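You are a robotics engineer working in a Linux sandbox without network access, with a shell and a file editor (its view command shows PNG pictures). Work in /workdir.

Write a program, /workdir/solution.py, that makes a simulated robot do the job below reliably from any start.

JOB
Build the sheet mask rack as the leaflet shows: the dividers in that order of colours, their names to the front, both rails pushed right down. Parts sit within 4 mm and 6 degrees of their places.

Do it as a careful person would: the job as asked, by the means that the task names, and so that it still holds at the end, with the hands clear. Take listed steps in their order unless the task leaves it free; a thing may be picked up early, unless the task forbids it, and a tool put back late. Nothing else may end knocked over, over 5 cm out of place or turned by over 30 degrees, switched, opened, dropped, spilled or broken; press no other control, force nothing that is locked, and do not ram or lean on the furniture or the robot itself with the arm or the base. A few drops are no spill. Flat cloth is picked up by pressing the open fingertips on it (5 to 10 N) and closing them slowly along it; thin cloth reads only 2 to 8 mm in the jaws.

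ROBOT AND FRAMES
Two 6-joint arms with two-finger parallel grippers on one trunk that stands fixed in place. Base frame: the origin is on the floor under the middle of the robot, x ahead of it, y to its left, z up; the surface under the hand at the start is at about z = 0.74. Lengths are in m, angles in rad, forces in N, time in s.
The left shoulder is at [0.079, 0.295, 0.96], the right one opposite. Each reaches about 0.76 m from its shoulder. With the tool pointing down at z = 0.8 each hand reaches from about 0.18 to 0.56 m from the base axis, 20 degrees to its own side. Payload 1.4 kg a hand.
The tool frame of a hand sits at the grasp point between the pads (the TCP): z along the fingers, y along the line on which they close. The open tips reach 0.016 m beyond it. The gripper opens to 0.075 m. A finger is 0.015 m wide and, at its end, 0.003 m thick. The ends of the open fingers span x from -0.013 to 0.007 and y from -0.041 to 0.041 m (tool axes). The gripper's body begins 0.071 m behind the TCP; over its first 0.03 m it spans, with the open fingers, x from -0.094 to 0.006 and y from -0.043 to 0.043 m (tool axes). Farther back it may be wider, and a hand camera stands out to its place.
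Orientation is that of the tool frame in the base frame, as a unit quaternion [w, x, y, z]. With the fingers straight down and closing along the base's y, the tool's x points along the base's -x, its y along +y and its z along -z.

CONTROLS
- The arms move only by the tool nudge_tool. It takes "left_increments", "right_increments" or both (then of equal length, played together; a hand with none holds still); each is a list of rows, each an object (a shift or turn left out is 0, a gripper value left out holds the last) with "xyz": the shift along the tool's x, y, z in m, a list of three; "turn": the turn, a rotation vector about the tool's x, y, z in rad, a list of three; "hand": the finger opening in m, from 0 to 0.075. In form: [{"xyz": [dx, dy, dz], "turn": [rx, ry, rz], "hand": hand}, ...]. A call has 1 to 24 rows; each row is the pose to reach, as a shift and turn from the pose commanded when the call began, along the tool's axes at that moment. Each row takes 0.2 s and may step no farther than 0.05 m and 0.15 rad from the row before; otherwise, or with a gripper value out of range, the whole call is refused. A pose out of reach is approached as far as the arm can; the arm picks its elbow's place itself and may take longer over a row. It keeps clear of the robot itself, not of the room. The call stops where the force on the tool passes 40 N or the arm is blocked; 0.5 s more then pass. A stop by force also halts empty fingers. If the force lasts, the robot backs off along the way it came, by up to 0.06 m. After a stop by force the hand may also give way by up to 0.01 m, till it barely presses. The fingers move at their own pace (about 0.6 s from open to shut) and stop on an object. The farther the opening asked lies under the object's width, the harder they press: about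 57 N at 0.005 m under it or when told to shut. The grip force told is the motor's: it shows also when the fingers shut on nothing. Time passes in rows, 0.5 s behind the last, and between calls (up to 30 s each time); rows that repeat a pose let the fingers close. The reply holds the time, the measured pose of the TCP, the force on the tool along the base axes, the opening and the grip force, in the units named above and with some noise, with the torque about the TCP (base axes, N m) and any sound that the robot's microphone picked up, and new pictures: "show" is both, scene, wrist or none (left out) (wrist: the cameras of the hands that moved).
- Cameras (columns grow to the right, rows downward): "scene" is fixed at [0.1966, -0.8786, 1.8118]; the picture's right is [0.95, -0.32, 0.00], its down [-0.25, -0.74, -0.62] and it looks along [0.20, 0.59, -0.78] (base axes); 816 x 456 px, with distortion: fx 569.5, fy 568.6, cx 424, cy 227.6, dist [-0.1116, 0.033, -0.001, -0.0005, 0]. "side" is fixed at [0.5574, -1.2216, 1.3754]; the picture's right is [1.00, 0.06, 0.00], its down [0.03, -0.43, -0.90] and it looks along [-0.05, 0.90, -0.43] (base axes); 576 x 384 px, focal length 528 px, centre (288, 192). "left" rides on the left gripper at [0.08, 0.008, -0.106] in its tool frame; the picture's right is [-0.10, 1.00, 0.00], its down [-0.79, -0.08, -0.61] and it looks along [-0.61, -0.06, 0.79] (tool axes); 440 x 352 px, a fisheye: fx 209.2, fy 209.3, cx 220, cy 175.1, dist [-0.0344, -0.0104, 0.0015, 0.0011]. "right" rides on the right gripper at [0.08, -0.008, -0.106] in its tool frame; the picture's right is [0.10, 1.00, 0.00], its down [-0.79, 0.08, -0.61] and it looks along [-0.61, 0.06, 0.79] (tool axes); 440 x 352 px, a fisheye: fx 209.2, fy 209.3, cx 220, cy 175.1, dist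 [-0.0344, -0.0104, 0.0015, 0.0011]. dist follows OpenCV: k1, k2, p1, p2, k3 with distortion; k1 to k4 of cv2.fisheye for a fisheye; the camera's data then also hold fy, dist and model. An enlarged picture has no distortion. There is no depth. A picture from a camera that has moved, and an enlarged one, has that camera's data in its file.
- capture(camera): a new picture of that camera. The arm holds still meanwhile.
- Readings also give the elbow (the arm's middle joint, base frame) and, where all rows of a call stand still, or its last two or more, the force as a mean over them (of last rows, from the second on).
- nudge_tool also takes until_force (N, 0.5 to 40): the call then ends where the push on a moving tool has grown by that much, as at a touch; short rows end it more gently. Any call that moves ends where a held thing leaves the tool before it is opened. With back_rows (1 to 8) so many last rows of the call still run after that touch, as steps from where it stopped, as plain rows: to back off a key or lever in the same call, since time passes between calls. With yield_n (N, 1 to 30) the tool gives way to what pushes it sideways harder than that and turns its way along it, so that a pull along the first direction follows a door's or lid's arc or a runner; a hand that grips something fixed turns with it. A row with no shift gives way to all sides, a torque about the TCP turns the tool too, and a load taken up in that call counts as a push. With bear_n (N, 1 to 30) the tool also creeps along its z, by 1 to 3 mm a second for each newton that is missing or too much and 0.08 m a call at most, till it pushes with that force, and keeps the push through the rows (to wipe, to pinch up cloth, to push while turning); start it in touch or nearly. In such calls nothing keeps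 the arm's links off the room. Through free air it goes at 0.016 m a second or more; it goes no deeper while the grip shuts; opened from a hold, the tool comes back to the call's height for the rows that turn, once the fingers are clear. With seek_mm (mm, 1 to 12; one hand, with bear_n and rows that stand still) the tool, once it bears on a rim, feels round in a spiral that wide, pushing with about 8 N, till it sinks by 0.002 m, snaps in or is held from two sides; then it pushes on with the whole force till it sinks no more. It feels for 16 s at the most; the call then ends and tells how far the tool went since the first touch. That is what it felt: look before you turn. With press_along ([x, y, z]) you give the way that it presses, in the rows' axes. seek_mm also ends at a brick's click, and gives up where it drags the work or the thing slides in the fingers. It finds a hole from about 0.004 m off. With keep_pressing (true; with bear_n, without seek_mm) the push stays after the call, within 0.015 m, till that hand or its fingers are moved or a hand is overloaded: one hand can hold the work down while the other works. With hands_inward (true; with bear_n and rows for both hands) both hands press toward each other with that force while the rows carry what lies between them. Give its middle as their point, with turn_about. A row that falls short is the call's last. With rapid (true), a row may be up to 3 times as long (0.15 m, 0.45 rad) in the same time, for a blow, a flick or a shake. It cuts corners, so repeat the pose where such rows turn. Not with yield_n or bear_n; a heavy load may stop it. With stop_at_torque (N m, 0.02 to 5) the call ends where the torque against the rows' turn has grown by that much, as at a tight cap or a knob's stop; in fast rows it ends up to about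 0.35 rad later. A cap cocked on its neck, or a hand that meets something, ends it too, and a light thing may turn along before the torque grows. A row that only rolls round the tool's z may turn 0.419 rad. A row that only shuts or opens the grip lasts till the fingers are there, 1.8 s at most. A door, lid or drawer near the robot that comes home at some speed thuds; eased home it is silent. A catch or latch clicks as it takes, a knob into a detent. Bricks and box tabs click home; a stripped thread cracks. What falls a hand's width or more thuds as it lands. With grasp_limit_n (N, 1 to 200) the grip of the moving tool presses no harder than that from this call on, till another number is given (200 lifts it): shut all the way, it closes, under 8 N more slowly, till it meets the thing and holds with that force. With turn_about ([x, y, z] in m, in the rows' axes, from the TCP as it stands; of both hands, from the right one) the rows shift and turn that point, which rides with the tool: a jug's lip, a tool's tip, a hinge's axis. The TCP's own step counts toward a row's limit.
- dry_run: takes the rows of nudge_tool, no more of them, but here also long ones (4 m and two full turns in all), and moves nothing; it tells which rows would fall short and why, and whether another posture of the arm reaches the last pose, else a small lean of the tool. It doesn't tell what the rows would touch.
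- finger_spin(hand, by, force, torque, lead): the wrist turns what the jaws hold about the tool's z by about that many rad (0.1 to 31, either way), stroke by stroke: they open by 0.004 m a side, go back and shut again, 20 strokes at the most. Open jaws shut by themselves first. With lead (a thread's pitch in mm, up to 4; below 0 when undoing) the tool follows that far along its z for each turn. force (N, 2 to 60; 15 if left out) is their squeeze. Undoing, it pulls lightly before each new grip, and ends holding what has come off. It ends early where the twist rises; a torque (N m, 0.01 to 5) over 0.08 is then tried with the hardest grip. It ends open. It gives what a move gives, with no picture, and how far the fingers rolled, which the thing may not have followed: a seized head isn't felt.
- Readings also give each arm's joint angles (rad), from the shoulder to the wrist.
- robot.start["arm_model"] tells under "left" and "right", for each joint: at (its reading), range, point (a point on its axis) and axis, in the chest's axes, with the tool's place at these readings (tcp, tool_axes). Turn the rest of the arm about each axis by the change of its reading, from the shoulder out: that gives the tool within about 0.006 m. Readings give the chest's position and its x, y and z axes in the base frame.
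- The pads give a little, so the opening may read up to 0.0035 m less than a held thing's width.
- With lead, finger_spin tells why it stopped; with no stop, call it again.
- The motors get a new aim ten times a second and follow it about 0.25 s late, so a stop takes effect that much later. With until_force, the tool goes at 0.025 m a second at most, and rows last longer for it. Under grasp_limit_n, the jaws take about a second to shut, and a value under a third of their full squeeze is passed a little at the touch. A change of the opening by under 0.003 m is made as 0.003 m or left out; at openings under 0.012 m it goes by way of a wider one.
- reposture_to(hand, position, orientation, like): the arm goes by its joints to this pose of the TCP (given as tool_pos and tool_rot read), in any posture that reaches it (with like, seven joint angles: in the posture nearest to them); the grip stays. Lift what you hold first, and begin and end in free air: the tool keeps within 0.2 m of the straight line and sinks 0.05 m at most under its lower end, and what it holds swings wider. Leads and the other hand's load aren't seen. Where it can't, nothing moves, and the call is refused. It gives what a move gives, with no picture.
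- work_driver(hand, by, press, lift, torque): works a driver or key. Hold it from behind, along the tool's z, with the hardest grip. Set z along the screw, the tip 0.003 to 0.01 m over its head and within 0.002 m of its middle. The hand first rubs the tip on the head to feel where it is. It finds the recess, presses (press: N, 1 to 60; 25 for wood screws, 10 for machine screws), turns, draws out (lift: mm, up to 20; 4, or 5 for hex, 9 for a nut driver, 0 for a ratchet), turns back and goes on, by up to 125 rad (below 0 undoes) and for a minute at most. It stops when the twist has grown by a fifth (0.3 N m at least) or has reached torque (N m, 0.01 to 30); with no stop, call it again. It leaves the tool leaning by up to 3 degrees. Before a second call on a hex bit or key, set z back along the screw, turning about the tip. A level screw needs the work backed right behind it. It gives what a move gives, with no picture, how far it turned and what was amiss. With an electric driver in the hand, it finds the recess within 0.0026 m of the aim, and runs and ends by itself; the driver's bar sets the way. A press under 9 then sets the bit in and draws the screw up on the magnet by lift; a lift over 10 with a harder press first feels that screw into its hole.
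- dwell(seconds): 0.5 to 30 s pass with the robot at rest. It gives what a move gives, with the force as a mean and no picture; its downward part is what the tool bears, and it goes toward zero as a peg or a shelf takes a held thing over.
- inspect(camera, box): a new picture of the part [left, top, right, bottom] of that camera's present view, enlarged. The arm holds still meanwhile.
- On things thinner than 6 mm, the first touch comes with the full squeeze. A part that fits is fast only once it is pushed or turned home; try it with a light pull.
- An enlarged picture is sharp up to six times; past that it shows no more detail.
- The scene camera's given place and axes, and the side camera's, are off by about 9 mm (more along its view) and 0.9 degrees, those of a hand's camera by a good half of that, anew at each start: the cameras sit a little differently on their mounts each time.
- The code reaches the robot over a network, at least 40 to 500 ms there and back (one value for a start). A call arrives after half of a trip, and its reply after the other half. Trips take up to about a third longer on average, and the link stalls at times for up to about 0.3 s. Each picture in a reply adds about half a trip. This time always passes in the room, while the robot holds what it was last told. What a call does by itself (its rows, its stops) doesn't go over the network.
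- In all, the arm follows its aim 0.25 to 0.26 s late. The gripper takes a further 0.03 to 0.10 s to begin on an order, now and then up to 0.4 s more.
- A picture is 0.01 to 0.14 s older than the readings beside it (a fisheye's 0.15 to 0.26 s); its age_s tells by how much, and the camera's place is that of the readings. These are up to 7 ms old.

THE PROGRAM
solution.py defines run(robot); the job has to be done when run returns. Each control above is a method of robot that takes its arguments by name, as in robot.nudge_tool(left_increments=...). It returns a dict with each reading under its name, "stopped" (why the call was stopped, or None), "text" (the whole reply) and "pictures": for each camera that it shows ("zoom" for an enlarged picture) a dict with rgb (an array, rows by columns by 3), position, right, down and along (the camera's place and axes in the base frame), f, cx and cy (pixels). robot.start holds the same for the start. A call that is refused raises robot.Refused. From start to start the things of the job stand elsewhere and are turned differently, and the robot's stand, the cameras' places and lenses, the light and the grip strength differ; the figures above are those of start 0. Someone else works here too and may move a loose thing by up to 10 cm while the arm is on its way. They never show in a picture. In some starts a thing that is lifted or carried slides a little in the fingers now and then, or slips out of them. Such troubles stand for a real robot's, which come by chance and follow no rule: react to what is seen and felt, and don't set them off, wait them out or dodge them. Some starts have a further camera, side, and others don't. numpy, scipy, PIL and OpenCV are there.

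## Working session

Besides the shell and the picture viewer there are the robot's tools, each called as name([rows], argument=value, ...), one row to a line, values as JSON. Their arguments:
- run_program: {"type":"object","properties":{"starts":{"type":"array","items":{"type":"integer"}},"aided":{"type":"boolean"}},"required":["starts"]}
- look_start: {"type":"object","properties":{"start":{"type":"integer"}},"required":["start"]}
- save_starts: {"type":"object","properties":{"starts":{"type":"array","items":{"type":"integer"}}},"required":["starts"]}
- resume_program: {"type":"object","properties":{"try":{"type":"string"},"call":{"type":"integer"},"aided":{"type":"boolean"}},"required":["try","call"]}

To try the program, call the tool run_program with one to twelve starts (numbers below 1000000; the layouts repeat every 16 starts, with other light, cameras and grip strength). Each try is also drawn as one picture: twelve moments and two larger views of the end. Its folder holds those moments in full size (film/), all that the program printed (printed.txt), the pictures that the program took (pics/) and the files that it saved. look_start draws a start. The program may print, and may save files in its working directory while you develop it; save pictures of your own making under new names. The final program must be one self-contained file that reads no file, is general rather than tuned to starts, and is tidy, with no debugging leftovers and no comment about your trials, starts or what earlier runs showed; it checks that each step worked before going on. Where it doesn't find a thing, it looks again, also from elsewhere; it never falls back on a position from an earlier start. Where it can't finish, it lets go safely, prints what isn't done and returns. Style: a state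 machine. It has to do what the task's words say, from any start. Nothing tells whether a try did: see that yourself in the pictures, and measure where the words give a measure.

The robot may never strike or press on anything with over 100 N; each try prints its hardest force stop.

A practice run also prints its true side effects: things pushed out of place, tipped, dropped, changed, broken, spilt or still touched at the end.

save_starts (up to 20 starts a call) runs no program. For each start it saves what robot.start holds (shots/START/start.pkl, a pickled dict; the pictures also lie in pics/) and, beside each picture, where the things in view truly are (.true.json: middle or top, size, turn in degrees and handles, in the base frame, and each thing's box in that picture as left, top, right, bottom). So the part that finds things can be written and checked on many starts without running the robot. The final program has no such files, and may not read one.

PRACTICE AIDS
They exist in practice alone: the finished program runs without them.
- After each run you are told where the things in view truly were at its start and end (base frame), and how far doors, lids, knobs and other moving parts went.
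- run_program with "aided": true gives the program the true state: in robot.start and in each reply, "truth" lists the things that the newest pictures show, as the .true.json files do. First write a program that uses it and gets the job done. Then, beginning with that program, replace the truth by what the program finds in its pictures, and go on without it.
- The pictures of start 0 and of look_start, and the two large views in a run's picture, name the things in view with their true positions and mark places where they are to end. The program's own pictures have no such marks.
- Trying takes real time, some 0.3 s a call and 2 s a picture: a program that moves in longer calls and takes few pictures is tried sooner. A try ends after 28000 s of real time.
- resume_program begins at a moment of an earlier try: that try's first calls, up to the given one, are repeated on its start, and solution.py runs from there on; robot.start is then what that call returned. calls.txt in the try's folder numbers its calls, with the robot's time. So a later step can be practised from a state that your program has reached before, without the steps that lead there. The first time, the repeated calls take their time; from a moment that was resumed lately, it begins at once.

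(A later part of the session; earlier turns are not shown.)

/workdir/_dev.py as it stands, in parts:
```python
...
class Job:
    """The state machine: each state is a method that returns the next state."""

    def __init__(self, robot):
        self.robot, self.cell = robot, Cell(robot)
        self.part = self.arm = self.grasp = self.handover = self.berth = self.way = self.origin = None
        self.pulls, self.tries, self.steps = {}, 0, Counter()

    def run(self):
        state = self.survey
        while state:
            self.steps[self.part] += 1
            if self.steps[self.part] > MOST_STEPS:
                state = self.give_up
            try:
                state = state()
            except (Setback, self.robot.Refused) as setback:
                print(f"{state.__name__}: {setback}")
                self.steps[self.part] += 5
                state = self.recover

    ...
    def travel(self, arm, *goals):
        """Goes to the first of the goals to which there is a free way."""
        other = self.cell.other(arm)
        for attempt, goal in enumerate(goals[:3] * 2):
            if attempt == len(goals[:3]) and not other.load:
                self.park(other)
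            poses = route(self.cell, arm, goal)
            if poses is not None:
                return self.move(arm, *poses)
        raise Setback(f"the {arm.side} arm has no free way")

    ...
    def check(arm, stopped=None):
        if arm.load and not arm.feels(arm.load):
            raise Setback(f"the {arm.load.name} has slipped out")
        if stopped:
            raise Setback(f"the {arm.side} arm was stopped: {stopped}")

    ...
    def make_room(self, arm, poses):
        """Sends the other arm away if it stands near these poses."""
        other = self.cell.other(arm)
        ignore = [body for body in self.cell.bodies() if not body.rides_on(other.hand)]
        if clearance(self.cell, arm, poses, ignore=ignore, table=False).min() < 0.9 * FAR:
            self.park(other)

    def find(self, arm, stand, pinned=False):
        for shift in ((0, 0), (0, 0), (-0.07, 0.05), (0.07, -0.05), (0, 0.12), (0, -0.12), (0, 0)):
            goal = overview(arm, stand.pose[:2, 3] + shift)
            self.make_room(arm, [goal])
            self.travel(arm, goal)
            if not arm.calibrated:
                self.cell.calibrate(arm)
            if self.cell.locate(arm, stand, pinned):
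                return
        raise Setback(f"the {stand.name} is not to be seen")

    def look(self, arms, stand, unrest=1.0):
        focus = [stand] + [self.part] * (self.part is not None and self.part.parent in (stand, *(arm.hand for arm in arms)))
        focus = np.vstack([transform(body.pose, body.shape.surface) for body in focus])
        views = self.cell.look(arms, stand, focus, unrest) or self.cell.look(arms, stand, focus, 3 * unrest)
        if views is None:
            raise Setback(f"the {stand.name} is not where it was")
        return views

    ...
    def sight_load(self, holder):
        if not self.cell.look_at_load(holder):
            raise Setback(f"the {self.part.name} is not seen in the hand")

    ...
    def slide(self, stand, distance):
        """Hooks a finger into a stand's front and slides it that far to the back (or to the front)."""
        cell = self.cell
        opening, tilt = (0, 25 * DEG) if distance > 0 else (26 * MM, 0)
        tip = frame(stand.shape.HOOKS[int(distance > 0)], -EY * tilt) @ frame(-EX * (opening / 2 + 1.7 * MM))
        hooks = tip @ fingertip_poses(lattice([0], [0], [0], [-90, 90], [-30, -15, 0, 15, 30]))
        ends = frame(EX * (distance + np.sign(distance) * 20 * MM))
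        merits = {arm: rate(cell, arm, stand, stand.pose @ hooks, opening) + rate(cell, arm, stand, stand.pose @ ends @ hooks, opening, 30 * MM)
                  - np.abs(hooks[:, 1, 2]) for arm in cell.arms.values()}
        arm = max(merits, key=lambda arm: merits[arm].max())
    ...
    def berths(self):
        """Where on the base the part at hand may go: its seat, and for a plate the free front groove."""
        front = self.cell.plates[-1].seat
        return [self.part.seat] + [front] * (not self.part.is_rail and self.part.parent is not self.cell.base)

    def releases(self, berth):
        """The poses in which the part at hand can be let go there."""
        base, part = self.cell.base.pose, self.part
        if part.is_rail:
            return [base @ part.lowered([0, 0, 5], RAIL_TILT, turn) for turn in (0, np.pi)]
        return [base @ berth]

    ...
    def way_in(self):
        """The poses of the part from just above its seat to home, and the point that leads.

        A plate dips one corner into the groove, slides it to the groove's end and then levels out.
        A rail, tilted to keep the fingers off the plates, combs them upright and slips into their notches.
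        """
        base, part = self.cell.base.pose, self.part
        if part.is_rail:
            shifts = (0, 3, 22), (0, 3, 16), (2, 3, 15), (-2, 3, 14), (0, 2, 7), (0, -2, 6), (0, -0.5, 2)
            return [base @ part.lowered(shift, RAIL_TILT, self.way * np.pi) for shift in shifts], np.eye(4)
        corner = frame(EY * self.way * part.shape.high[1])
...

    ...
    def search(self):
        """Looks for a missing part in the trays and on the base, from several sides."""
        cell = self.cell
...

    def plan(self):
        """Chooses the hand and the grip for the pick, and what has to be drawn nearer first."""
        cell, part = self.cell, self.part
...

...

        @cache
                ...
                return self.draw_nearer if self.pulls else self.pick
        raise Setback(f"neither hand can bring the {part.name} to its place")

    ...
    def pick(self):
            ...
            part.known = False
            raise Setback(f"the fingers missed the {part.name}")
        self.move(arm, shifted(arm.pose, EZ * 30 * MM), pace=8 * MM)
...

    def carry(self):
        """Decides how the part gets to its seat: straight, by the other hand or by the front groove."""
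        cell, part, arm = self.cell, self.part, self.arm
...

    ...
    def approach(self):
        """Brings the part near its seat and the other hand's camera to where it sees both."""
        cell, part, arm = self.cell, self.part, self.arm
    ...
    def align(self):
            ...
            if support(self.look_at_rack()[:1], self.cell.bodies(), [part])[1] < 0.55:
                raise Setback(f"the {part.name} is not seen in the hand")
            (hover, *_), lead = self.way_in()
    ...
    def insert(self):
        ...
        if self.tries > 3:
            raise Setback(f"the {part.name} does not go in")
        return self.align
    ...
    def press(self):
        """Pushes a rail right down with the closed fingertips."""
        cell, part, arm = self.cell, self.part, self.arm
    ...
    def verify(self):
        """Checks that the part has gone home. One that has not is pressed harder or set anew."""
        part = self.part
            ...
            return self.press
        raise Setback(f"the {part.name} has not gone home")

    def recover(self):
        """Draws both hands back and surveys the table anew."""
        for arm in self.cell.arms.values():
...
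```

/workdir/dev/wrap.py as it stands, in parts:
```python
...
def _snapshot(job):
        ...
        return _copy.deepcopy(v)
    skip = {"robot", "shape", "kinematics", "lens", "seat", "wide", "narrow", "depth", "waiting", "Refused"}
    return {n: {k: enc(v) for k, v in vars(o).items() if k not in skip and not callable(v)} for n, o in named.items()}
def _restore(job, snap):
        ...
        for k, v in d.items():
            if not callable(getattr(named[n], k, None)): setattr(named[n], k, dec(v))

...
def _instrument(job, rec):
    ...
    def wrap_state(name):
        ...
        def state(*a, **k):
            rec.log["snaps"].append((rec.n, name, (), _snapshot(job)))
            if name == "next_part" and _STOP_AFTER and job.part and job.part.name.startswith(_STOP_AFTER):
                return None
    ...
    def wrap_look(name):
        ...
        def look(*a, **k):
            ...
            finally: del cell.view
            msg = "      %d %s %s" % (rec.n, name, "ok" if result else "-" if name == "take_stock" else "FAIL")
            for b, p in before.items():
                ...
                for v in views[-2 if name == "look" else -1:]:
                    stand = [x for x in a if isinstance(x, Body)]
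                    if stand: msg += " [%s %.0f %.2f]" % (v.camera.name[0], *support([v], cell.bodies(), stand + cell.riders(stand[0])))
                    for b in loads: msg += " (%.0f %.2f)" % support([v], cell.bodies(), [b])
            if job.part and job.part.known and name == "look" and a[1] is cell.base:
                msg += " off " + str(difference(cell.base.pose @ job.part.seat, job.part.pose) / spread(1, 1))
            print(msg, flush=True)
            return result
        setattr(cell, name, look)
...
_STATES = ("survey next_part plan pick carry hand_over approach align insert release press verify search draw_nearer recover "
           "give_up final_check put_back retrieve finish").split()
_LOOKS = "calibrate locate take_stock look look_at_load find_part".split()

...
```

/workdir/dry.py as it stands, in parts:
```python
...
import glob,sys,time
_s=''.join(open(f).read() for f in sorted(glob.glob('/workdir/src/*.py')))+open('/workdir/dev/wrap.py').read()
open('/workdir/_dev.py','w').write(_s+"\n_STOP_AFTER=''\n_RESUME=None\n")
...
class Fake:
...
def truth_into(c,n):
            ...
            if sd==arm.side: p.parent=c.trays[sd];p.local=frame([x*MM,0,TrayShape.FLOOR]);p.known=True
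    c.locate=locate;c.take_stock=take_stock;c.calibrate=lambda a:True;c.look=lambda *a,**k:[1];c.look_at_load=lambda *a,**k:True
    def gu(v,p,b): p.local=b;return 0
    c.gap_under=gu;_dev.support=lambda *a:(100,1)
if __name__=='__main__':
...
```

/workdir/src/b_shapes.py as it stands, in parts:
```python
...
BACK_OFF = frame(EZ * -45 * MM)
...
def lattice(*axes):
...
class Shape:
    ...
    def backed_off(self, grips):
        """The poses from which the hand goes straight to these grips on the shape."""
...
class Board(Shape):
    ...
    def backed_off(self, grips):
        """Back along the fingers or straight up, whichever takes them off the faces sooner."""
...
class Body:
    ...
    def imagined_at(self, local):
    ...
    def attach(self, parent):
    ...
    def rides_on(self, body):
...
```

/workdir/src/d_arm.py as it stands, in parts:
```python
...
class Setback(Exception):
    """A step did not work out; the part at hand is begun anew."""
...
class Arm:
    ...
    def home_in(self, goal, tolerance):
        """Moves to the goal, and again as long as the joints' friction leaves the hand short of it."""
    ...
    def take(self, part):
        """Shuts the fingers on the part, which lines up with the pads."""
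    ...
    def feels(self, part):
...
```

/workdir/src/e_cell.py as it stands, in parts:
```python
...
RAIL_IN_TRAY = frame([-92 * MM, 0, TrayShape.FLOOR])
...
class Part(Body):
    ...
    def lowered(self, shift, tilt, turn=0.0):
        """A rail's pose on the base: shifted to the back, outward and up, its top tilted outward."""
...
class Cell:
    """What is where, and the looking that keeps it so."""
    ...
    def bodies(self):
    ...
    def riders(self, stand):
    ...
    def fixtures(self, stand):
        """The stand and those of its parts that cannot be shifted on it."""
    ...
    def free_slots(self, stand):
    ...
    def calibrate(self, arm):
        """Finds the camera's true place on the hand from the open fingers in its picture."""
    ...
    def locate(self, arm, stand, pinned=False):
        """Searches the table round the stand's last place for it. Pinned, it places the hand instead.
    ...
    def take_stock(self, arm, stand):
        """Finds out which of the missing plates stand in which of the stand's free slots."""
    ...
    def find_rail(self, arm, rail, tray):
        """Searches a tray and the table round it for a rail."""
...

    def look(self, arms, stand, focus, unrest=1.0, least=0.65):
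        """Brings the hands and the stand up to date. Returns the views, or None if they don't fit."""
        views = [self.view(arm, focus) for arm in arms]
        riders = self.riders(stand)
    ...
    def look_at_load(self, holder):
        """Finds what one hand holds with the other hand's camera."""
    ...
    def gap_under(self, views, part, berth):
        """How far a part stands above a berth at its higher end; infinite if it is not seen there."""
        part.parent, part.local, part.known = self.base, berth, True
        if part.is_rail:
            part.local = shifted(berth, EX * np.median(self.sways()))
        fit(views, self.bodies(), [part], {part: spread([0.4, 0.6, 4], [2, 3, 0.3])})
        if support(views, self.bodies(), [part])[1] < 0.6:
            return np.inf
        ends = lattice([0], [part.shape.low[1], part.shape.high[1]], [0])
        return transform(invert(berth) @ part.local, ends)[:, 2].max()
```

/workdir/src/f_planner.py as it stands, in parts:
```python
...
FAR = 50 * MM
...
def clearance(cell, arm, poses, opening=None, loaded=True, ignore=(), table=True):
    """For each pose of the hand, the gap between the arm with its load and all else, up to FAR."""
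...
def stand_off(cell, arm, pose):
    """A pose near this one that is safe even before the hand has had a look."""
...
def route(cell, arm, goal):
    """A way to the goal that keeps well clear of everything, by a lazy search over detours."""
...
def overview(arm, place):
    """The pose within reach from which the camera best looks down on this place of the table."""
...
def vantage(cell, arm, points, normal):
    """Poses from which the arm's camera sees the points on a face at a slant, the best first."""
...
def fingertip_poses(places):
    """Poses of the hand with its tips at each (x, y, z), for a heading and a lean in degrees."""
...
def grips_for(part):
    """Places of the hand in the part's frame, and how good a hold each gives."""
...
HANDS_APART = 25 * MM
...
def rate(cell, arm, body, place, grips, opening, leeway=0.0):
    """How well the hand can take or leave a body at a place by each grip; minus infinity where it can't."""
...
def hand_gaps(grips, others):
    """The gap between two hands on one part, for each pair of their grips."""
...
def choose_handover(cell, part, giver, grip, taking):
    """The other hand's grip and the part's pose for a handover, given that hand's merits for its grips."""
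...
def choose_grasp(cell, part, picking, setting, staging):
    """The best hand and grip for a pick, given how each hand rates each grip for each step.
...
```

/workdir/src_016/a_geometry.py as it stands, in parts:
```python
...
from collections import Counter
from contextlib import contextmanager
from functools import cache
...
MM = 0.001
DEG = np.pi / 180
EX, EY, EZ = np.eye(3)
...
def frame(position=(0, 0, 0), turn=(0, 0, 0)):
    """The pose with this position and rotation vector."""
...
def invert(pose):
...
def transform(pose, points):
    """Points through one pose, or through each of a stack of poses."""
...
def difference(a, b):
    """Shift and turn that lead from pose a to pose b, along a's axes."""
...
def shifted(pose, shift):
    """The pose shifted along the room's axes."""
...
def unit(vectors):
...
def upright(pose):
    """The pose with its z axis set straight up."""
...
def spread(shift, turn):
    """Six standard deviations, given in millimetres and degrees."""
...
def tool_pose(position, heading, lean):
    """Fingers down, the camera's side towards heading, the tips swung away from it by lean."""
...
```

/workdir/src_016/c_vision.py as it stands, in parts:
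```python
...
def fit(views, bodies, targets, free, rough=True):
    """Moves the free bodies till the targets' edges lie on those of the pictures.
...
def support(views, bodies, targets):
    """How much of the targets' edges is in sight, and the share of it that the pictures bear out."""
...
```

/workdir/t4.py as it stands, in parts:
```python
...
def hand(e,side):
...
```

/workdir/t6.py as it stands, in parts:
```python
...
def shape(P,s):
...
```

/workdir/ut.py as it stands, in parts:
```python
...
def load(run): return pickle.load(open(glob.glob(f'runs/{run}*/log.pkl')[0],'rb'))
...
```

```bash
cd /workdir; cat > src/g_job.py <<'EOF'


# ----------------------------------------------------------------------------------- the job

WIDE_OPEN = 75 * MM
LEEWAY = 3 * MM
RAIL_TILT = 14
SEATED = 2.5 * MM
LEANING = 1.6 * MM
PULLS = np.array([0, 12, 24, 35, 55, 75, 100]) * MM
MOST_OUT_OF_PLACE = 43 * MM
MOST_STEPS, MOST_NUDGES = 90, 5


class Job:
    """The state machine: each state is a method that returns the next state."""

    def __init__(self, robot):
        self.robot, self.cell = robot, Cell(robot)
        self.part = self.arm = self.watcher = self.grasp = self.handover = self.berth = self.way = None
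        self.pulls, self.tries, self.nudges, self.steps = {}, 0, 0, Counter()

    def run(self):
        state = self.survey
        while state:
            self.steps[self.part] += 1
            if self.steps[self.part] > MOST_STEPS:
                state = self.finish
            try:
                state = state()
            except (Setback, self.robot.Refused) as setback:
                print(f"{state.__name__}: {setback}")
                self.steps[self.part] += 5
                self.cell.setbacks += 1
                state = self.recover

    # Moves and looks that several states share.

    @property
    def touch(self):
        """The force that counts as a touch; it grows with each setback, lest it is only friction."""
        return 10 + 3 * min(self.cell.setbacks + self.tries, 6)

    @staticmethod
    def check(arm, stopped=None):
        if arm.load and not arm.feels(arm.load):
            raise Setback(f"the {arm.load.name} has slipped out")
        if stopped:
            raise Setback(f"the {arm.side} arm was stopped: {stopped}")

    def move(self, arm, *poses, **options):
        self.check(arm, arm.move(*poses, **options))

    def travel(self, arm, *goals):
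        """Goes to the first of the goals to which there is a free way."""
        other = self.cell.other(arm)
        for attempt, goal in enumerate(goals[:3] * 2):
            if attempt == len(goals[:3]) and not other.load:
                self.park(other)
            poses = route(self.cell, arm, goal)
            if poses is not None:
                return self.move(arm, *poses)
        raise Setback(f"the {arm.side} arm has no free way")

    def park(self, arm):
        goal = tool_pose([0.31, arm.sign * 0.36, 0.98], np.pi, 0)
        poses = route(self.cell, arm, goal) if np.abs(goal - arm.pose).max() > 0.03 else None
        if poses is not None:
            self.move(arm, *poses)
        if arm is self.watcher:
            self.watcher = None

    def make_room(self, arm, poses):
        """Sends the other arm away if it stands near these poses."""
        other = self.cell.other(arm)
        ignore = [body for body in self.cell.bodies() if not body.rides_on(other.hand)]
        if clearance(self.cell, arm, poses, ignore=ignore, table=False).min() < 0.8 * FAR:
            self.park(other)

    def find(self, arm, stand, pinned=False):
        cell = self.cell
        for shift in ((0, 0), (0, 0), (-0.07, 0.05), (0.07, -0.05), (0, 0.12), (0, -0.12), (0, 0)):
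            goal = overview(arm, stand.pose[:2, 3] + shift)
            self.make_room(arm, [goal])
            self.travel(arm, goal)
            if not arm.calibrated:
                cell.calibrate(arm)
            if arm.lessons and stand in cell.stands and cell.look([arm], stand, least=0.85):
                return
            if cell.locate(arm, stand, pinned):
                return
        raise Setback(f"the {stand.name} is not to be seen")

    def look(self, arms, stand, unrest=1.0):
        shown = [self.part] if self.part and self.part.known and self.part.parent in (stand, *(arm.hand for arm in arms)) else []
        views = self.cell.look(arms, stand, shown, unrest) or self.cell.look(arms, stand, shown, 3 * unrest)
        if views is None:
            raise Setback(f"the {stand.name} is not where it was")
        if shown and not self.part.known:
            raise Setback(f"the {self.part.name} is not where it was")
        return views

    def look_at_rack(self):
        return self.look([arm for arm in (self.watcher, self.arm) if arm], self.cell.base)

    def look_from(self, arm, stand, points, side, rank=0):
        """Takes the camera to where it sees the points from that side of the stand, and looks."""
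        self.park(self.cell.other(arm))
        poses = vantage(self.cell, arm, transform(stand.pose, points), stand.pose[:3, :3] @ side)
        self.travel(arm, *(poses[rank:] or poses))
        return self.look([arm], stand)

    def sight_load(self, holder):
        if not self.cell.look_at_load(holder):
            raise Setback(f"the {self.part.name} is not seen in the hand")

    def reach_for(self, arm, body, grip, opening):
        """Takes the fingers to a grip on a stand or on a part in it, with looks on the way."""
        stand, back = body.parent or body, body.shape.backed_off(grip[None])[0]
        near = shifted(grip, unit(back[:3, 3] - grip[:3, 3]) * 12 * MM)

        def entry():
            """Clear of the body, and over its top even if it leans."""
            pose = body.rest_pose @ back
            return shifted(pose, transform(body.pose, back[:3, 3]) - pose[:3, 3])

        self.make_room(arm, [body.rest_pose @ grip, entry()])
        arm.grip(opening)
        self.travel(arm, stand_off(self.cell, arm, entry()))
        self.look([arm], stand)
        self.travel(arm, entry())
        self.look([arm], stand)
        self.move(arm, entry(), body.rest_pose @ near, pace=10 * MM, rest=3, until_force=self.touch + 2)
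        self.look([arm], stand)
        self.check(arm, arm.home_in(body.rest_pose @ near, spread(0.8, 0.8)))
        self.move(arm, body.rest_pose @ grip, pace=5 * MM, rest=3, until_force=self.touch + 2)

    def let_go(self, arm, part):
        """Opens the fingers as far as there is room, and draws them off the part."""
        arm.load = None
        roomy = [opening for opening in part.narrow + np.array([4, 8]) * MM
                 if clearance(self.cell, arm, [arm.pose], opening, ignore=[part])[0] > 3 * MM]
        arm.grip(max(roomy, default=part.narrow))
        self.move(arm, part.pose @ part.shape.backed_off(invert(part.pose) @ arm.pose[None])[0], pace=10 * MM)

    def best_grip(self, body, grips, merits, opening, leeway=0.0):
        """The hand and the grip that suit a body best where it is."""
        rated = {arm: merits(arm) + rate(self.cell, arm, body, body.rest_pose, grips, opening, leeway)
                 for arm in self.cell.arms.values()}
        arm = max(rated, key=lambda arm: rated[arm].max())
        if rated[arm].max() == -np.inf:
            raise Setback(f"neither hand can get at the {body.name}")
        return arm, grips[rated[arm].argmax()]

    def slide(self, stand, distance):
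        """Hooks a finger into a stand's front and slides it that far to the back (or to the front)."""
        cell = self.cell
        opening, tilt = (0, 25 * DEG) if distance > 0 else (26 * MM, 0)
        tip = frame(stand.shape.HOOKS[int(distance > 0)], -EY * tilt) @ frame(-EX * (opening / 2 + 1.7 * MM))
        hooks = tip @ fingertip_poses(lattice([0], [0], [0], [-90, 90], [-30, -15, 0, 15, 30]))
        end = stand.pose @ frame(EX * (distance + np.sign(distance) * 20 * MM))
        arm, hook = self.best_grip(stand, hooks, lambda arm: rate(cell, arm, stand, end, hooks, opening, 30 * MM)
                                   - np.abs(hooks[:, 1, 2]), opening)
        self.reach_for(arm, stand, hook, opening)
        start, play, lag = stand.pose, np.sign(distance) * (2 if stand is cell.base else 8) * MM, 0.0
        goal = start @ frame(EX * (distance + play)) @ hook
        for _ in range(3):
            self.move(arm, goal, pace=4 * MM)
            behind = start[:3, 0] @ (goal[:3, 3] - arm.pose[:3, 3])
            lag += behind
            if abs(behind) < 3 * MM:
                break
        stand.local = start @ frame(EX * (distance - behind))
        self.move(arm, shifted(arm.pose, -lag * start[:3, 0]), pace=8 * MM)
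        self.move(arm, stand.pose @ hook @ BACK_OFF, pace=10 * MM)
        try:
            self.look([arm], stand, unrest=2)
        finally:
            stand.drawn += transform(invert(stand.pose), start[:3, 3])[0]

    def berths(self):
        """Where on the base the part at hand may go: its seat, and for a plate the free front groove."""
        front = self.cell.plates[-1].seat
        return [self.part.seat] + [front] * (not self.part.is_rail and self.part.parent is not self.cell.base)

    def releases(self, berth):
        """The poses in which the part at hand can be let go there."""
        base, part = self.cell.base.pose, self.part
        if part.is_rail:
            return [base @ part.lowered([0, 0, 5], RAIL_TILT, turn) for turn in (0, np.pi)]
        return [base @ berth]

    def rate_setting(self, arm, grips, berth, leeway=0.0):
        return np.array([rate(self.cell, arm, self.part, pose, grips, self.part.narrow, leeway)
                         for pose in self.releases(berth)])

    def way_in(self):
        """The poses of the part from just above its seat to home, and the point that leads.

        A plate dips one corner into the groove, slides it to the groove's end and then levels out.
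        A rail, tilted to keep the fingers off the plates, combs their ears into line, moves in against
        their shoulders and slides down these into the notches.
        """
        base, part = self.cell.base.pose, self.part
        if part.is_rail:
            sways = self.cell.sways() / MM
            aim = (sways.min() + sways.max()) / 2 + (0, 1.2, -1.2, 0)[self.tries]
            shifts = (aim, 6, 25), (aim, 6, 17), (aim / 2, 6, 13.5), (0, -4.5, 11.5), (0, -4, 6), (0, -1, 1)
            return [base @ part.lowered(shift, RAIL_TILT, self.way * np.pi) for shift in shifts], np.eye(4)
        corner = frame(EY * self.way * part.shape.high[1])
        return [base @ self.berth @ corner @ frame([0, self.way * y * MM, z * MM], -EX * self.way * tilt * DEG) @ invert(corner)
                for y, z, tilt in ((-2.5, 19, 3), (-2.5, 9.5, 3), (2, 9, 3), (1, 6, 0.5), (0, -4, 0))], corner

    def stray_plate(self):
        """The plate to stand upright next, if the rack leans or its plates lean both ways."""
        cell, sways = self.cell, self.cell.sways()
        fewest = min(np.flatnonzero(sways > LEANING), np.flatnonzero(sways < -LEANING), key=len)
        if self.nudges >= MOST_NUDGES:
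            return None
        if self.part is None:
            return cell.plates[-1] if abs(np.median(sways)) > LEANING else None
        return cell.plates[fewest[-1]] if len(fewest) and not any(rail.placed for rail in cell.rails.values()) else None

    # The states.

    def survey(self):
        """Each free hand finds the base and its own tray, and what is in them."""
        cell = self.cell
        for count, arm in enumerate(arm for arm in cell.arms.values() if not arm.load):
            tray, rail = cell.trays[arm.side], cell.rails[arm.side]
            arm.grip(WIDE_OPEN)
            self.find(arm, cell.base, pinned=count > 0)
            self.find(arm, tray)
            cell.take_stock(arm, tray)
            if not rail.known:
                cell.find_rail(arm, rail, tray)
            self.park(arm)
        return self.carry if self.arm and self.arm.load else self.next_part

    def next_part(self):
        cell = self.cell
        part = next((part for part in cell.parts if not part.placed), None)
        if part is not self.part:
            cell.setbacks = self.nudges = 0
        self.part, self.watcher, self.tries = part, None, 0
        if part is None:
            return self.tidy_up
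        if not part.known:
            return self.search
        if part.is_rail and part.parent is cell.base:
            return self.press
        return self.straighten if part.is_rail and self.stray_plate() else self.plan

    def search(self):
        """Looks for a missing part in the trays and on the base, from several sides."""
        cell, part = self.cell, self.part
        for rank in (0, 8, 20):
            for arm, stand in [*((arm, cell.trays[arm.side]) for arm in cell.arms.values()), (cell.arms["right"], cell.base)]:
                views = self.look_from(arm, stand, lattice(stand.shape.SLOTS, [-60 * MM, 60 * MM], [90 * MM]), -EX, rank)
                if not part.is_rail:
                    cell.take_stock(arm, stand)
                elif stand is cell.base:
                    cell.gap_under(views, part, part.seat)
                else:
                    cell.find_rail(arm, part, stand)
                if part.known:
                    return self.next_part
        raise Setback(f"the {part.name} is not to be seen")

    def plan(self):
        """Chooses the hand and the grip for the pick, and what has to be drawn nearer first."""
        cell, part = self.cell, self.part
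        stands, (grips, holds) = (part.parent, cell.base), grips_for(part)

        def nearer(stand, pull):
            return stand.imagined_at(stand.local @ frame(-EX * pull))

        @cache
        def picking(arm, pull):
            with nearer(part.parent, pull):
                return holds + rate(cell, arm, part, part.rest_pose, grips, part.wide)

        @cache
        def setting(arm, pull):
            with nearer(cell.base, pull):
                return [holds + self.rate_setting(arm, grips, berth).max(0) for berth in self.berths()]

        def trouble(pulls):
            return sum(20 * MM + pull + 0.1 * (stand.drawn + pull + 5 * MM > MOST_OUT_OF_PLACE)
                       for stand, pull in zip(stands, pulls) if pull)

        for pulls in sorted(itertools.product(PULLS, PULLS), key=trouble):
            if part.parent is cell.base and pulls[0] != pulls[1]:
                continue
            choice = choose_grasp(cell, part, {arm: picking(arm, pulls[0]) for arm in cell.arms.values()},
                                  *({arm: setting(arm, pulls[1])[i] for arm in cell.arms.values()} for i in (0, -1)))
            if choice:
                self.arm, self.grasp = choice
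                self.pulls = {stand: pull + 5 * MM for stand, pull in zip(stands, pulls) if pull}
                return self.draw_nearer if self.pulls else self.pick
        raise Setback(f"neither hand can bring the {part.name} to its place")

    def draw_nearer(self):
        for stand, pull in self.pulls.items():
            self.slide(stand, -pull)
        return self.plan

    def pick(self):
        arm, part = self.arm, self.part
        self.reach_for(arm, part, self.grasp, part.wide)
        part.local = upright(part.local)
        if not arm.take(part):
            part.known = False
            raise Setback(f"the fingers missed the {part.name}")
        self.move(arm, shifted(arm.pose, EZ * 30 * MM), pace=8 * MM)
        return self.carry

    def carry(self):
        """Decides how the part gets to its seat: straight, by the other hand or by the front groove."""
        cell, part, arm = self.cell, self.part, self.arm
        grip, (grips, holds) = invert(part.local), grips_for(part)
        for self.berth in self.berths():
            if self.rate_setting(arm, grip[None], self.berth, LEEWAY).max() > -np.inf:
                return self.approach
            taking = holds + self.rate_setting(cell.other(arm), grips, self.berth, LEEWAY / 2).max(0)
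            self.handover = choose_handover(cell, part, arm, grip, taking)
            if self.handover:
                return self.hand_over
        return self.put_back

    def hand_over(self):
        cell, part, giver = self.cell, self.part, self.arm
        taker, (take, place) = cell.other(giver), self.handover
        back = part.shape.backed_off(take[None])[0]
        self.make_room(giver, [place @ invert(part.local)])
        self.travel(giver, place @ invert(part.local))
        taker.grip(part.wide)
        face = transform(part.pose, part.shape.face)
        self.travel(taker, *vantage(cell, taker, face, -np.sign(part.pose[0, 0]) * part.pose[:3, 0]))
        self.sight_load(giver)
        if hand_gaps(invert(part.local)[None], take[None]) < HANDS_APART / 2:
            return self.carry
        self.travel(taker, part.pose @ back)
        self.sight_load(giver)
        self.move(taker, part.pose @ back, part.pose @ take, pace=12 * MM)
        self.sight_load(giver)
        self.check(taker, taker.home_in(part.pose @ take, spread(1, 1)))
        if not taker.take(part):
            raise Setback(f"the fingers missed the {part.name}")
        self.arm = taker
        self.let_go(giver, part)
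        return self.carry

    def put_back(self):
        """Stands the part in a tray, to grip it anew or to be rid of it."""
        cell, part, arm = self.cell, self.part, self.arm
        rail_places = [RAIL_IN_TRAY, RAIL_IN_TRAY @ frame(turn=EZ * np.pi)]
        places = [(tray, place) for tray in cell.trays.values()
                  for place in (cell.free_slots(tray) if not part.is_rail else [] if cell.riders(tray) else rail_places)]
        merits = [rate(cell, arm, part, tray.pose @ place, invert(part.local)[None], part.narrow, LEEWAY)[0] for tray, place in places]
        if max(merits, default=-np.inf) == -np.inf:
            raise Setback(f"there is no place to put the {part.name} down")
        tray, place = places[np.argmax(merits)]

        def above(height):
            return shifted(tray.pose @ place @ invert(part.local), EZ * height * MM)

        self.make_room(arm, [above(0)])
        self.travel(arm, above(50))
        for height in (28, 22):
            self.look([arm], tray)
            self.check(arm, arm.home_in(above(height), spread(0.7, 0.5)))
        arm.move(above(-6), pace=2.5 * MM, until_force=self.touch)
        if arm.pose[2, 3] > above(9)[2, 3]:
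            raise Setback(f"the {part.name} does not go into the {tray.name}")
        part.parent, part.local = tray, place
        self.let_go(arm, part)
        return self.next_part

    def approach(self):
        """Brings the part near its seat and the other hand's camera to where it sees both."""
        cell, part, arm = self.cell, self.part, self.arm
        watcher, grip = cell.other(arm), invert(part.local)
        turn = int(self.rate_setting(arm, grip[None], self.berth, LEEWAY).argmax())
        self.way = turn if part.is_rail else 1 if transform(grip, EZ * -30 * MM)[1] > 0 else -1
        goal = self.releases(self.berth)[turn] @ grip
        near = shifted(goal, cell.base.pose[:3, :3] @ part.waiting)
        self.make_room(arm, [goal, near])
        self.travel(arm, near)
        side = cell.base.pose[:3, :3] @ [-1, np.sign(part.seat[1, 3]), 0]
        with arm.hand.imagined_at(shifted(goal, EZ * 18 * MM)):
            poses = vantage(cell, watcher, transform(part.pose, part.shape.face), side)
        self.travel(watcher, *poses)
        self.watcher, self.tries = watcher, 0
        return self.align

    def align(self):
        part, arm = self.part, self.arm
        for _ in range(6):
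            if support(self.look_at_rack()[:1], self.cell.bodies(), [part])[1] < 0.55:
                raise Setback(f"the {part.name} is not seen in the hand")
            if self.rate_setting(arm, invert(part.local)[None], self.berth, 1.5 * LEEWAY).max() == -np.inf:
                return self.carry
            (hover, *_), lead = self.way_in()
            if (np.abs(difference(hover @ lead, part.pose @ lead)) < spread([0.8, 1.3, 2], [1, 1.2, 0.6])).all():
                break
            self.check(arm, arm.home_in(hover @ invert(part.local), spread(0.7, 0.5)))
            if arm.fell_short:
                raise Setback(f"the {arm.side} arm does not reach the {part.name}'s place")
        return self.insert

    def insert(self):
        """Lowers the part along its way in; one that sticks on the last stretch gets a second push."""
        part, arm = self.part, self.arm
        ends = lattice([0], [part.shape.low[1], part.shape.high[1]], [0])
        for first in (1, -3 if part.is_rail else -2):
            arm.move(*(self.way_in()[0][first:] @ invert(part.local)), pace=2.5 * MM, until_force=self.touch)
            self.check(arm)
            self.look_at_rack()
            gap = transform(part.pose, ends)[:, 2].max() - self.releases(self.berth)[0][2, 3]
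            if gap < 2 * MM:
                return self.release
            if gap > (6 if part.is_rail else 12) * MM:
                break
        if gap < 5 * MM and not part.is_rail:
            return self.release
        self.move(arm, shifted(arm.pose, EZ * 8 * MM), self.way_in()[0][0] @ invert(part.local), pace=4 * MM)
        self.tries += 1
        if self.tries > 3:
            raise Setback(f"the {part.name} does not go in")
        return self.align

    def release(self):
        self.part.attach(self.cell.base)
        self.let_go(self.arm, self.part)
        self.tries = 0
        return self.press if self.part.is_rail else self.verify

    def press(self):
        """Pushes a rail right down with the closed fingertips."""
        cell, part = self.cell, self.part
        part.local, self.berth = shifted(part.seat, EX * np.median(cell.sways())), part.seat
        grips, holds = grips_for(part)
        spots = part.lowered([0, 1, 12 + 9], 5) @ grips
        arm, spot = self.best_grip(cell.base, spots, lambda arm: holds + 3 * (arm is self.arm), 0, LEEWAY)
        self.arm, self.watcher = arm, self.watcher if arm is self.arm else None
        self.reach_for(arm, cell.base, spot, 0)
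        arm.move(shifted(cell.base.pose @ spot, -EZ * (12 + self.touch) * MM), pace=2.5 * MM, until_force=self.touch)
        self.move(arm, cell.base.pose @ spot, cell.base.pose @ spot @ BACK_OFF, pace=10 * MM)
        return self.verify

    def verify(self):
        """Checks that the part has gone home. One that has not is pressed harder or set anew."""
        part = self.part
        self.arm.grip(part.wide)
        gap = self.cell.gap_under(self.look_at_rack(), part, self.berth)
        part.placed = gap < SEATED and np.allclose(self.berth, part.seat)
        self.tries += 1
        if gap < SEATED:
            return self.next_part
        if part.is_rail and part.known and self.tries < 3:
            return self.press
        raise Setback(f"the {part.name} has not gone home")

    def straighten(self):
        """Stands a leaning plate upright between the nearly shut fingers; rails take the others along."""
        cell, plate = self.cell, self.stray_plate()
        self.nudges += 1
        grips, holds = grips_for(plate)
        grips = shifted(grips, -EX * cell.sways()[cell.plates.index(plate)] / 4)
        arm, grip = self.best_grip(plate, grips, lambda arm: grips[:, 2, 3] / (20 * MM) + np.minimum(holds, 0.5), plate.wide, LEEWAY)
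        self.reach_for(arm, plate, grip, plate.wide)
        arm.grip(2 * plate.shape.high[0] + 1 * MM)
        plate.local = upright(plate.local)
        self.let_go(arm, plate)
        self.look([arm], cell.base)
        return self.next_part

    def recover(self):
        """Draws both hands back and surveys the table anew."""
        self.tries = 0
        for arm in self.cell.arms.values():
            if arm.load and not arm.feels(arm.load):
                arm.load.known, arm.load = False, None
            if not arm.load and self.part:
                arm.grip(max(arm.width, self.part.narrow + 8 * MM))
            if clearance(self.cell, arm, [arm.pose])[0] < 25 * MM:
                arm.move(shifted(arm.pose, EZ * 35 * MM) if arm.load else arm.pose @ BACK_OFF, pace=8 * MM)
        for arm in self.cell.arms.values():
            self.park(arm)
        return self.survey

    def tidy_up(self):
        """Puts back what was drawn far, and stands the rack upright."""
        for stand in self.cell.stands:
            if stand.drawn > MOST_OUT_OF_PLACE:
                self.slide(stand, stand.drawn - MOST_OUT_OF_PLACE / 2)
        return self.straighten if self.stray_plate() else self.look_over

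    def look_over(self):
        """Checks from both sides that the rails are right down and that the rack is upright."""
        cell = self.cell
        for side, rail in cell.rails.items():
            arm = cell.arms[side]
            views = self.look_from(arm, cell.base, transform(rail.seat, rail.shape.face), [-0.5, arm.sign, 0])
            rail.placed, rail.known = cell.gap_under(views, rail, rail.seat) < SEATED, True
        return self.finish if all(part.placed for part in cell.parts) and not self.stray_plate() else self.next_part

    def finish(self):
        """Puts down what is still held, takes the hands away and tells what is not done."""
        cell, failures = self.cell, (Setback, self.robot.Refused)
        if self.arm and self.arm.load:
            with suppress(*failures):
                self.put_back()
        for arm in cell.arms.values():
            with suppress(*failures):
                if arm.load:
                    self.park(arm)
                    arm.move(shifted(arm.pose, -EZ * 0.22), pace=5 * MM, until_force=8)
                    self.let_go(arm, arm.load)
                self.park(arm)
        missing = [part.name for part in cell.parts if not part.placed]
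        if missing:
            print("Not in place:", ", ".join(missing))
        elif abs(np.median(cell.sways())) > LEANING:
            print("The rack is built, but it still leans.")
        else:
            print("The rack is built.")


def run(robot):
    Job(robot).run()
EOF
python3 - <<'EOF'
def sub(f,a,b,n=1):
    s=open(f).read(); assert s.count(a)>=1,(f,a); assert n!=1 or s.count(a)==1,(f,a,s.count(a)); open(f,'w').write(s.replace(a,b))
sub('src/a_geometry.py','import contextmanager','import contextmanager, suppress')
E='src/e_cell.py'
sub(E,'''    def look(self, arms, stand, focus, unrest=1.0, least=0.65):
        """Brings the hands and the stand up to date. Returns the views, or None if they don't fit."""
''','''    def look(self, arms, stand, shown=(), unrest=1.0, least=0.65):
        """Brings the hands and the stand up to date. Returns the views, or None if they don't fit."""
        focus = np.vstack([transform(body.pose, body.shape.surface) for body in (stand, *shown)])
''')
sub(E,'''        part.parent, part.local, part.known = self.base, berth, True
''','''        part.parent, part.local = self.base, berth
''')
sub(E,'''        if support(views, self.bodies(), [part])[1] < 0.6:
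            return np.inf
''','''        part.known = support(views, self.bodies(), [part])[1] > 0.6
        if not part.known:
            return np.inf
''')
W='dev/wrap.py'
sub(W,'"give_up final_check put_back retrieve finish"','"tidy_up look_over straighten put_back retrieve finish"')
sub(W,'look_at_load find_part"','look_at_load find_rail"')
sub(W,'"ok" if result else "-" if name == "take_stock" else "FAIL")','"ok" if result or name == "find_rail" and a[1].known else "-" if name == "take_stock" else "FAIL")')
sub(W,"stand = [x for x in a if isinstance(x, Body)]\n","stand = [x for x in a if isinstance(x, Body)]\n                    if name == 'find_rail': msg += ' at ' + str(difference(RAIL_IN_TRAY, a[1].local) / spread(1, 1))\n")
sub(W,"stand + cell.riders(stand[0])))","cell.fixtures(stand[0])))")
sub(W,'''            print(msg, flush=True)
''','''            if name == "look" and a[1] is cell.base and all(p.placed for p in cell.plates):
                msg += " sway " + " ".join("%.1f" % s for s in cell.sways() / MM)
            print(msg, flush=True)
''')
sub(W,'"waiting", "Refused"}','"waiting", "Refused", "random"}')
sub(W,'if name == "next_part" and _STOP_AFTER and job.part and job.part.name.startswith(_STOP_AFTER):','if name == "next_part" and _STOP_AFTER and job.part and job.part.placed and job.part.name.startswith(_STOP_AFTER):')
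sub(W,'''            if not callable(getattr(named[n], k, None)): setattr''','''            if k != "touch" and not callable(getattr(named[n], k, None)): setattr''')
sub('dry.py',"c.locate=locate;","c.find_rail=lambda *a:None;c.locate=locate;")
sub('dry.py',"def gu(v,p,b): p.local=b;return 0","def gu(v,p,b): p.local=b;return 0\n    c.sways=lambda:np.array([3,0,-3*(getattr(c,'dn',0)<1),0,0,3,0])*MM+3*MM*(all(p.placed for p in c.parts) and getattr(c,'dn',0)<2)")
sub('drysum.sh','FINAL|^','FINISH|STRAIGHT|^')
sub('drysum.sh','/FINAL/','/STRAIGHT/{printf " S ";next} /FINISH/')
EOF
cat dry_extra.py; cat >> dry_extra.py <<'EOF'
def _mk(job):
    inner=job.straighten
    def straighten():
        r=inner();job.cell.dn=getattr(job.cell,'dn',0)+1;return r
    job.straighten=straighten
_mk(job)
EOF
./build.sh final; time ./drysum.sh 0 1 2 3 4 5 6 7 8 9 10 11 12 13 14 15
```

```text
1902 solution.py

0 | bacp r>r | bacp r>r | olid l>xr | cucd r>r | blud r>r | pomd r>r | hond l>l | alod r>r S | lefr r>r | rigr r>r S t613 cpu44
1 | bacp r>r | olid l>xr | cucd r>r | blud r>r | pomd r>r | hond l>l | alod r>r S | lefr r>r | rigr r>r S t578 cpu90
2 {'base': 17}| bacp r>r | bacp r>r | olid l>xr | cucd r>r | blud r>r | pomd r>r | hond l>l | alod r>r S | lefr r>r | rigr r>r S t634 cpu137
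3 | bacp r>r | olid l>xr | cucd r>r | blud l>l | pomd r>r | hond l>l | alod r>r S | lefr l>l | rigr r>r S t599 cpu178
4 {'right tray': 29}| bacp r>r | bacp r>r | olid l>xr | cucd r>r | blud l>xr | pomd r>r | hond l>l | alod r>r S | lefr r>r | rigr r>r S t659 cpu219
5 | bacp r>r | olid l>xr | cucd r>r | blud l>xr | pomd r>r | hond l>l | alod r>r S | lefr l>l | rigr r>r S t592 cpu266
6 {'right tray': 60, 'base': 17}| bacp r>r | bacp r>r | olid l>xr | cucd r>r | blud l>xr | pomd r>r {'left tray': 40}| hond l>l | alod r>r S | lefr l>l | rigr r>r ** tidy_up: neither hand can get at the right tray ** tidy_up: neither hand can get at the right tray ** tidy_up: neither hand can get at the right tray ** tidy_up: neither hand can get at the right tray ** tidy_up: neither hand can get at the right tray ** tidy_up: neither hand can get at the right tray ** tidy_up: neither hand can get at the right tray ** tidy_up: neither hand can get at the right tray ** tidy_up: neither hand can get at the right tray ** tidy_up: neither hand can get at the right tray t809 cpu315
7 ** !! out of reach left -0.0014908483577881146 {'base': 17}| bacp r>r | bacp r>r | olid l>xr | cucd r>r | blud r>r | pomd r>r {'left tray': 29}| hond l>l | alod r>r S | lefr r>r | rigr r>r S t643 cpu364
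8 {'right tray': 17, 'base': 17}| bacp r>r | bacp r>r | olid l>xr | cucd r>r | blud l>xr | pomd r>r | hond l>l | alod r>r S | lefr l>l | rigr r>r S t654 cpu48
9 {'right tray': 17}| bacp r>r | bacp r>r | olid l>xr | cucd r>r | blud l>xr | pomd r>r | hond l>l | alod r>r S | lefr l>l | rigr r>r S t659 cpu98
10 | bacp r>r | bacp r>r | olid l>xr | cucd r>r | blud l>xr | pomd r>r | hond l>l | alod r>r S | lefr l>l | rigr r>r S t636 cpu148
11 | bacp r>r | olid l>xr | cucd r>r | blud l>xr | pomd r>r | hond l>l | alod r>r S | lefr l>l | rigr r>r S t598 cpu194
12 {'right tray': 17, 'base': 29}| bacp r>r | bacp r>r | olid l>xr | cucd r>r | blud l>xr | pomd r>r | hond l>l | alod r>r S | lefr r>r | rigr r>r S t671 cpu238
13 | bacp r>r | olid l>xr | cucd r>r | blud l>l | pomd r>r | hond l>l | alod r>r S | lefr r>r | rigr r>r S t592 cpu277
14 {'right tray': 29}| bacp r>r | bacp r>r | olid l>xr | cucd r>r | blud l>xr | pomd r>r {'left tray': 29}| hond l>l | alod r>r S | lefr l>l | rigr r>r S t666 cpu318
15 {'right tray': 40}| bacp r>r | bacp r>r | olid l>xr | cucd r>r | blud l>xr | pomd r>r | hond l>xr | alod r>r S | lefr r>r | rigr r>r S t672 cpu368
real	6m13.078s
user	12m10.241s
sys	0m3.049s
```

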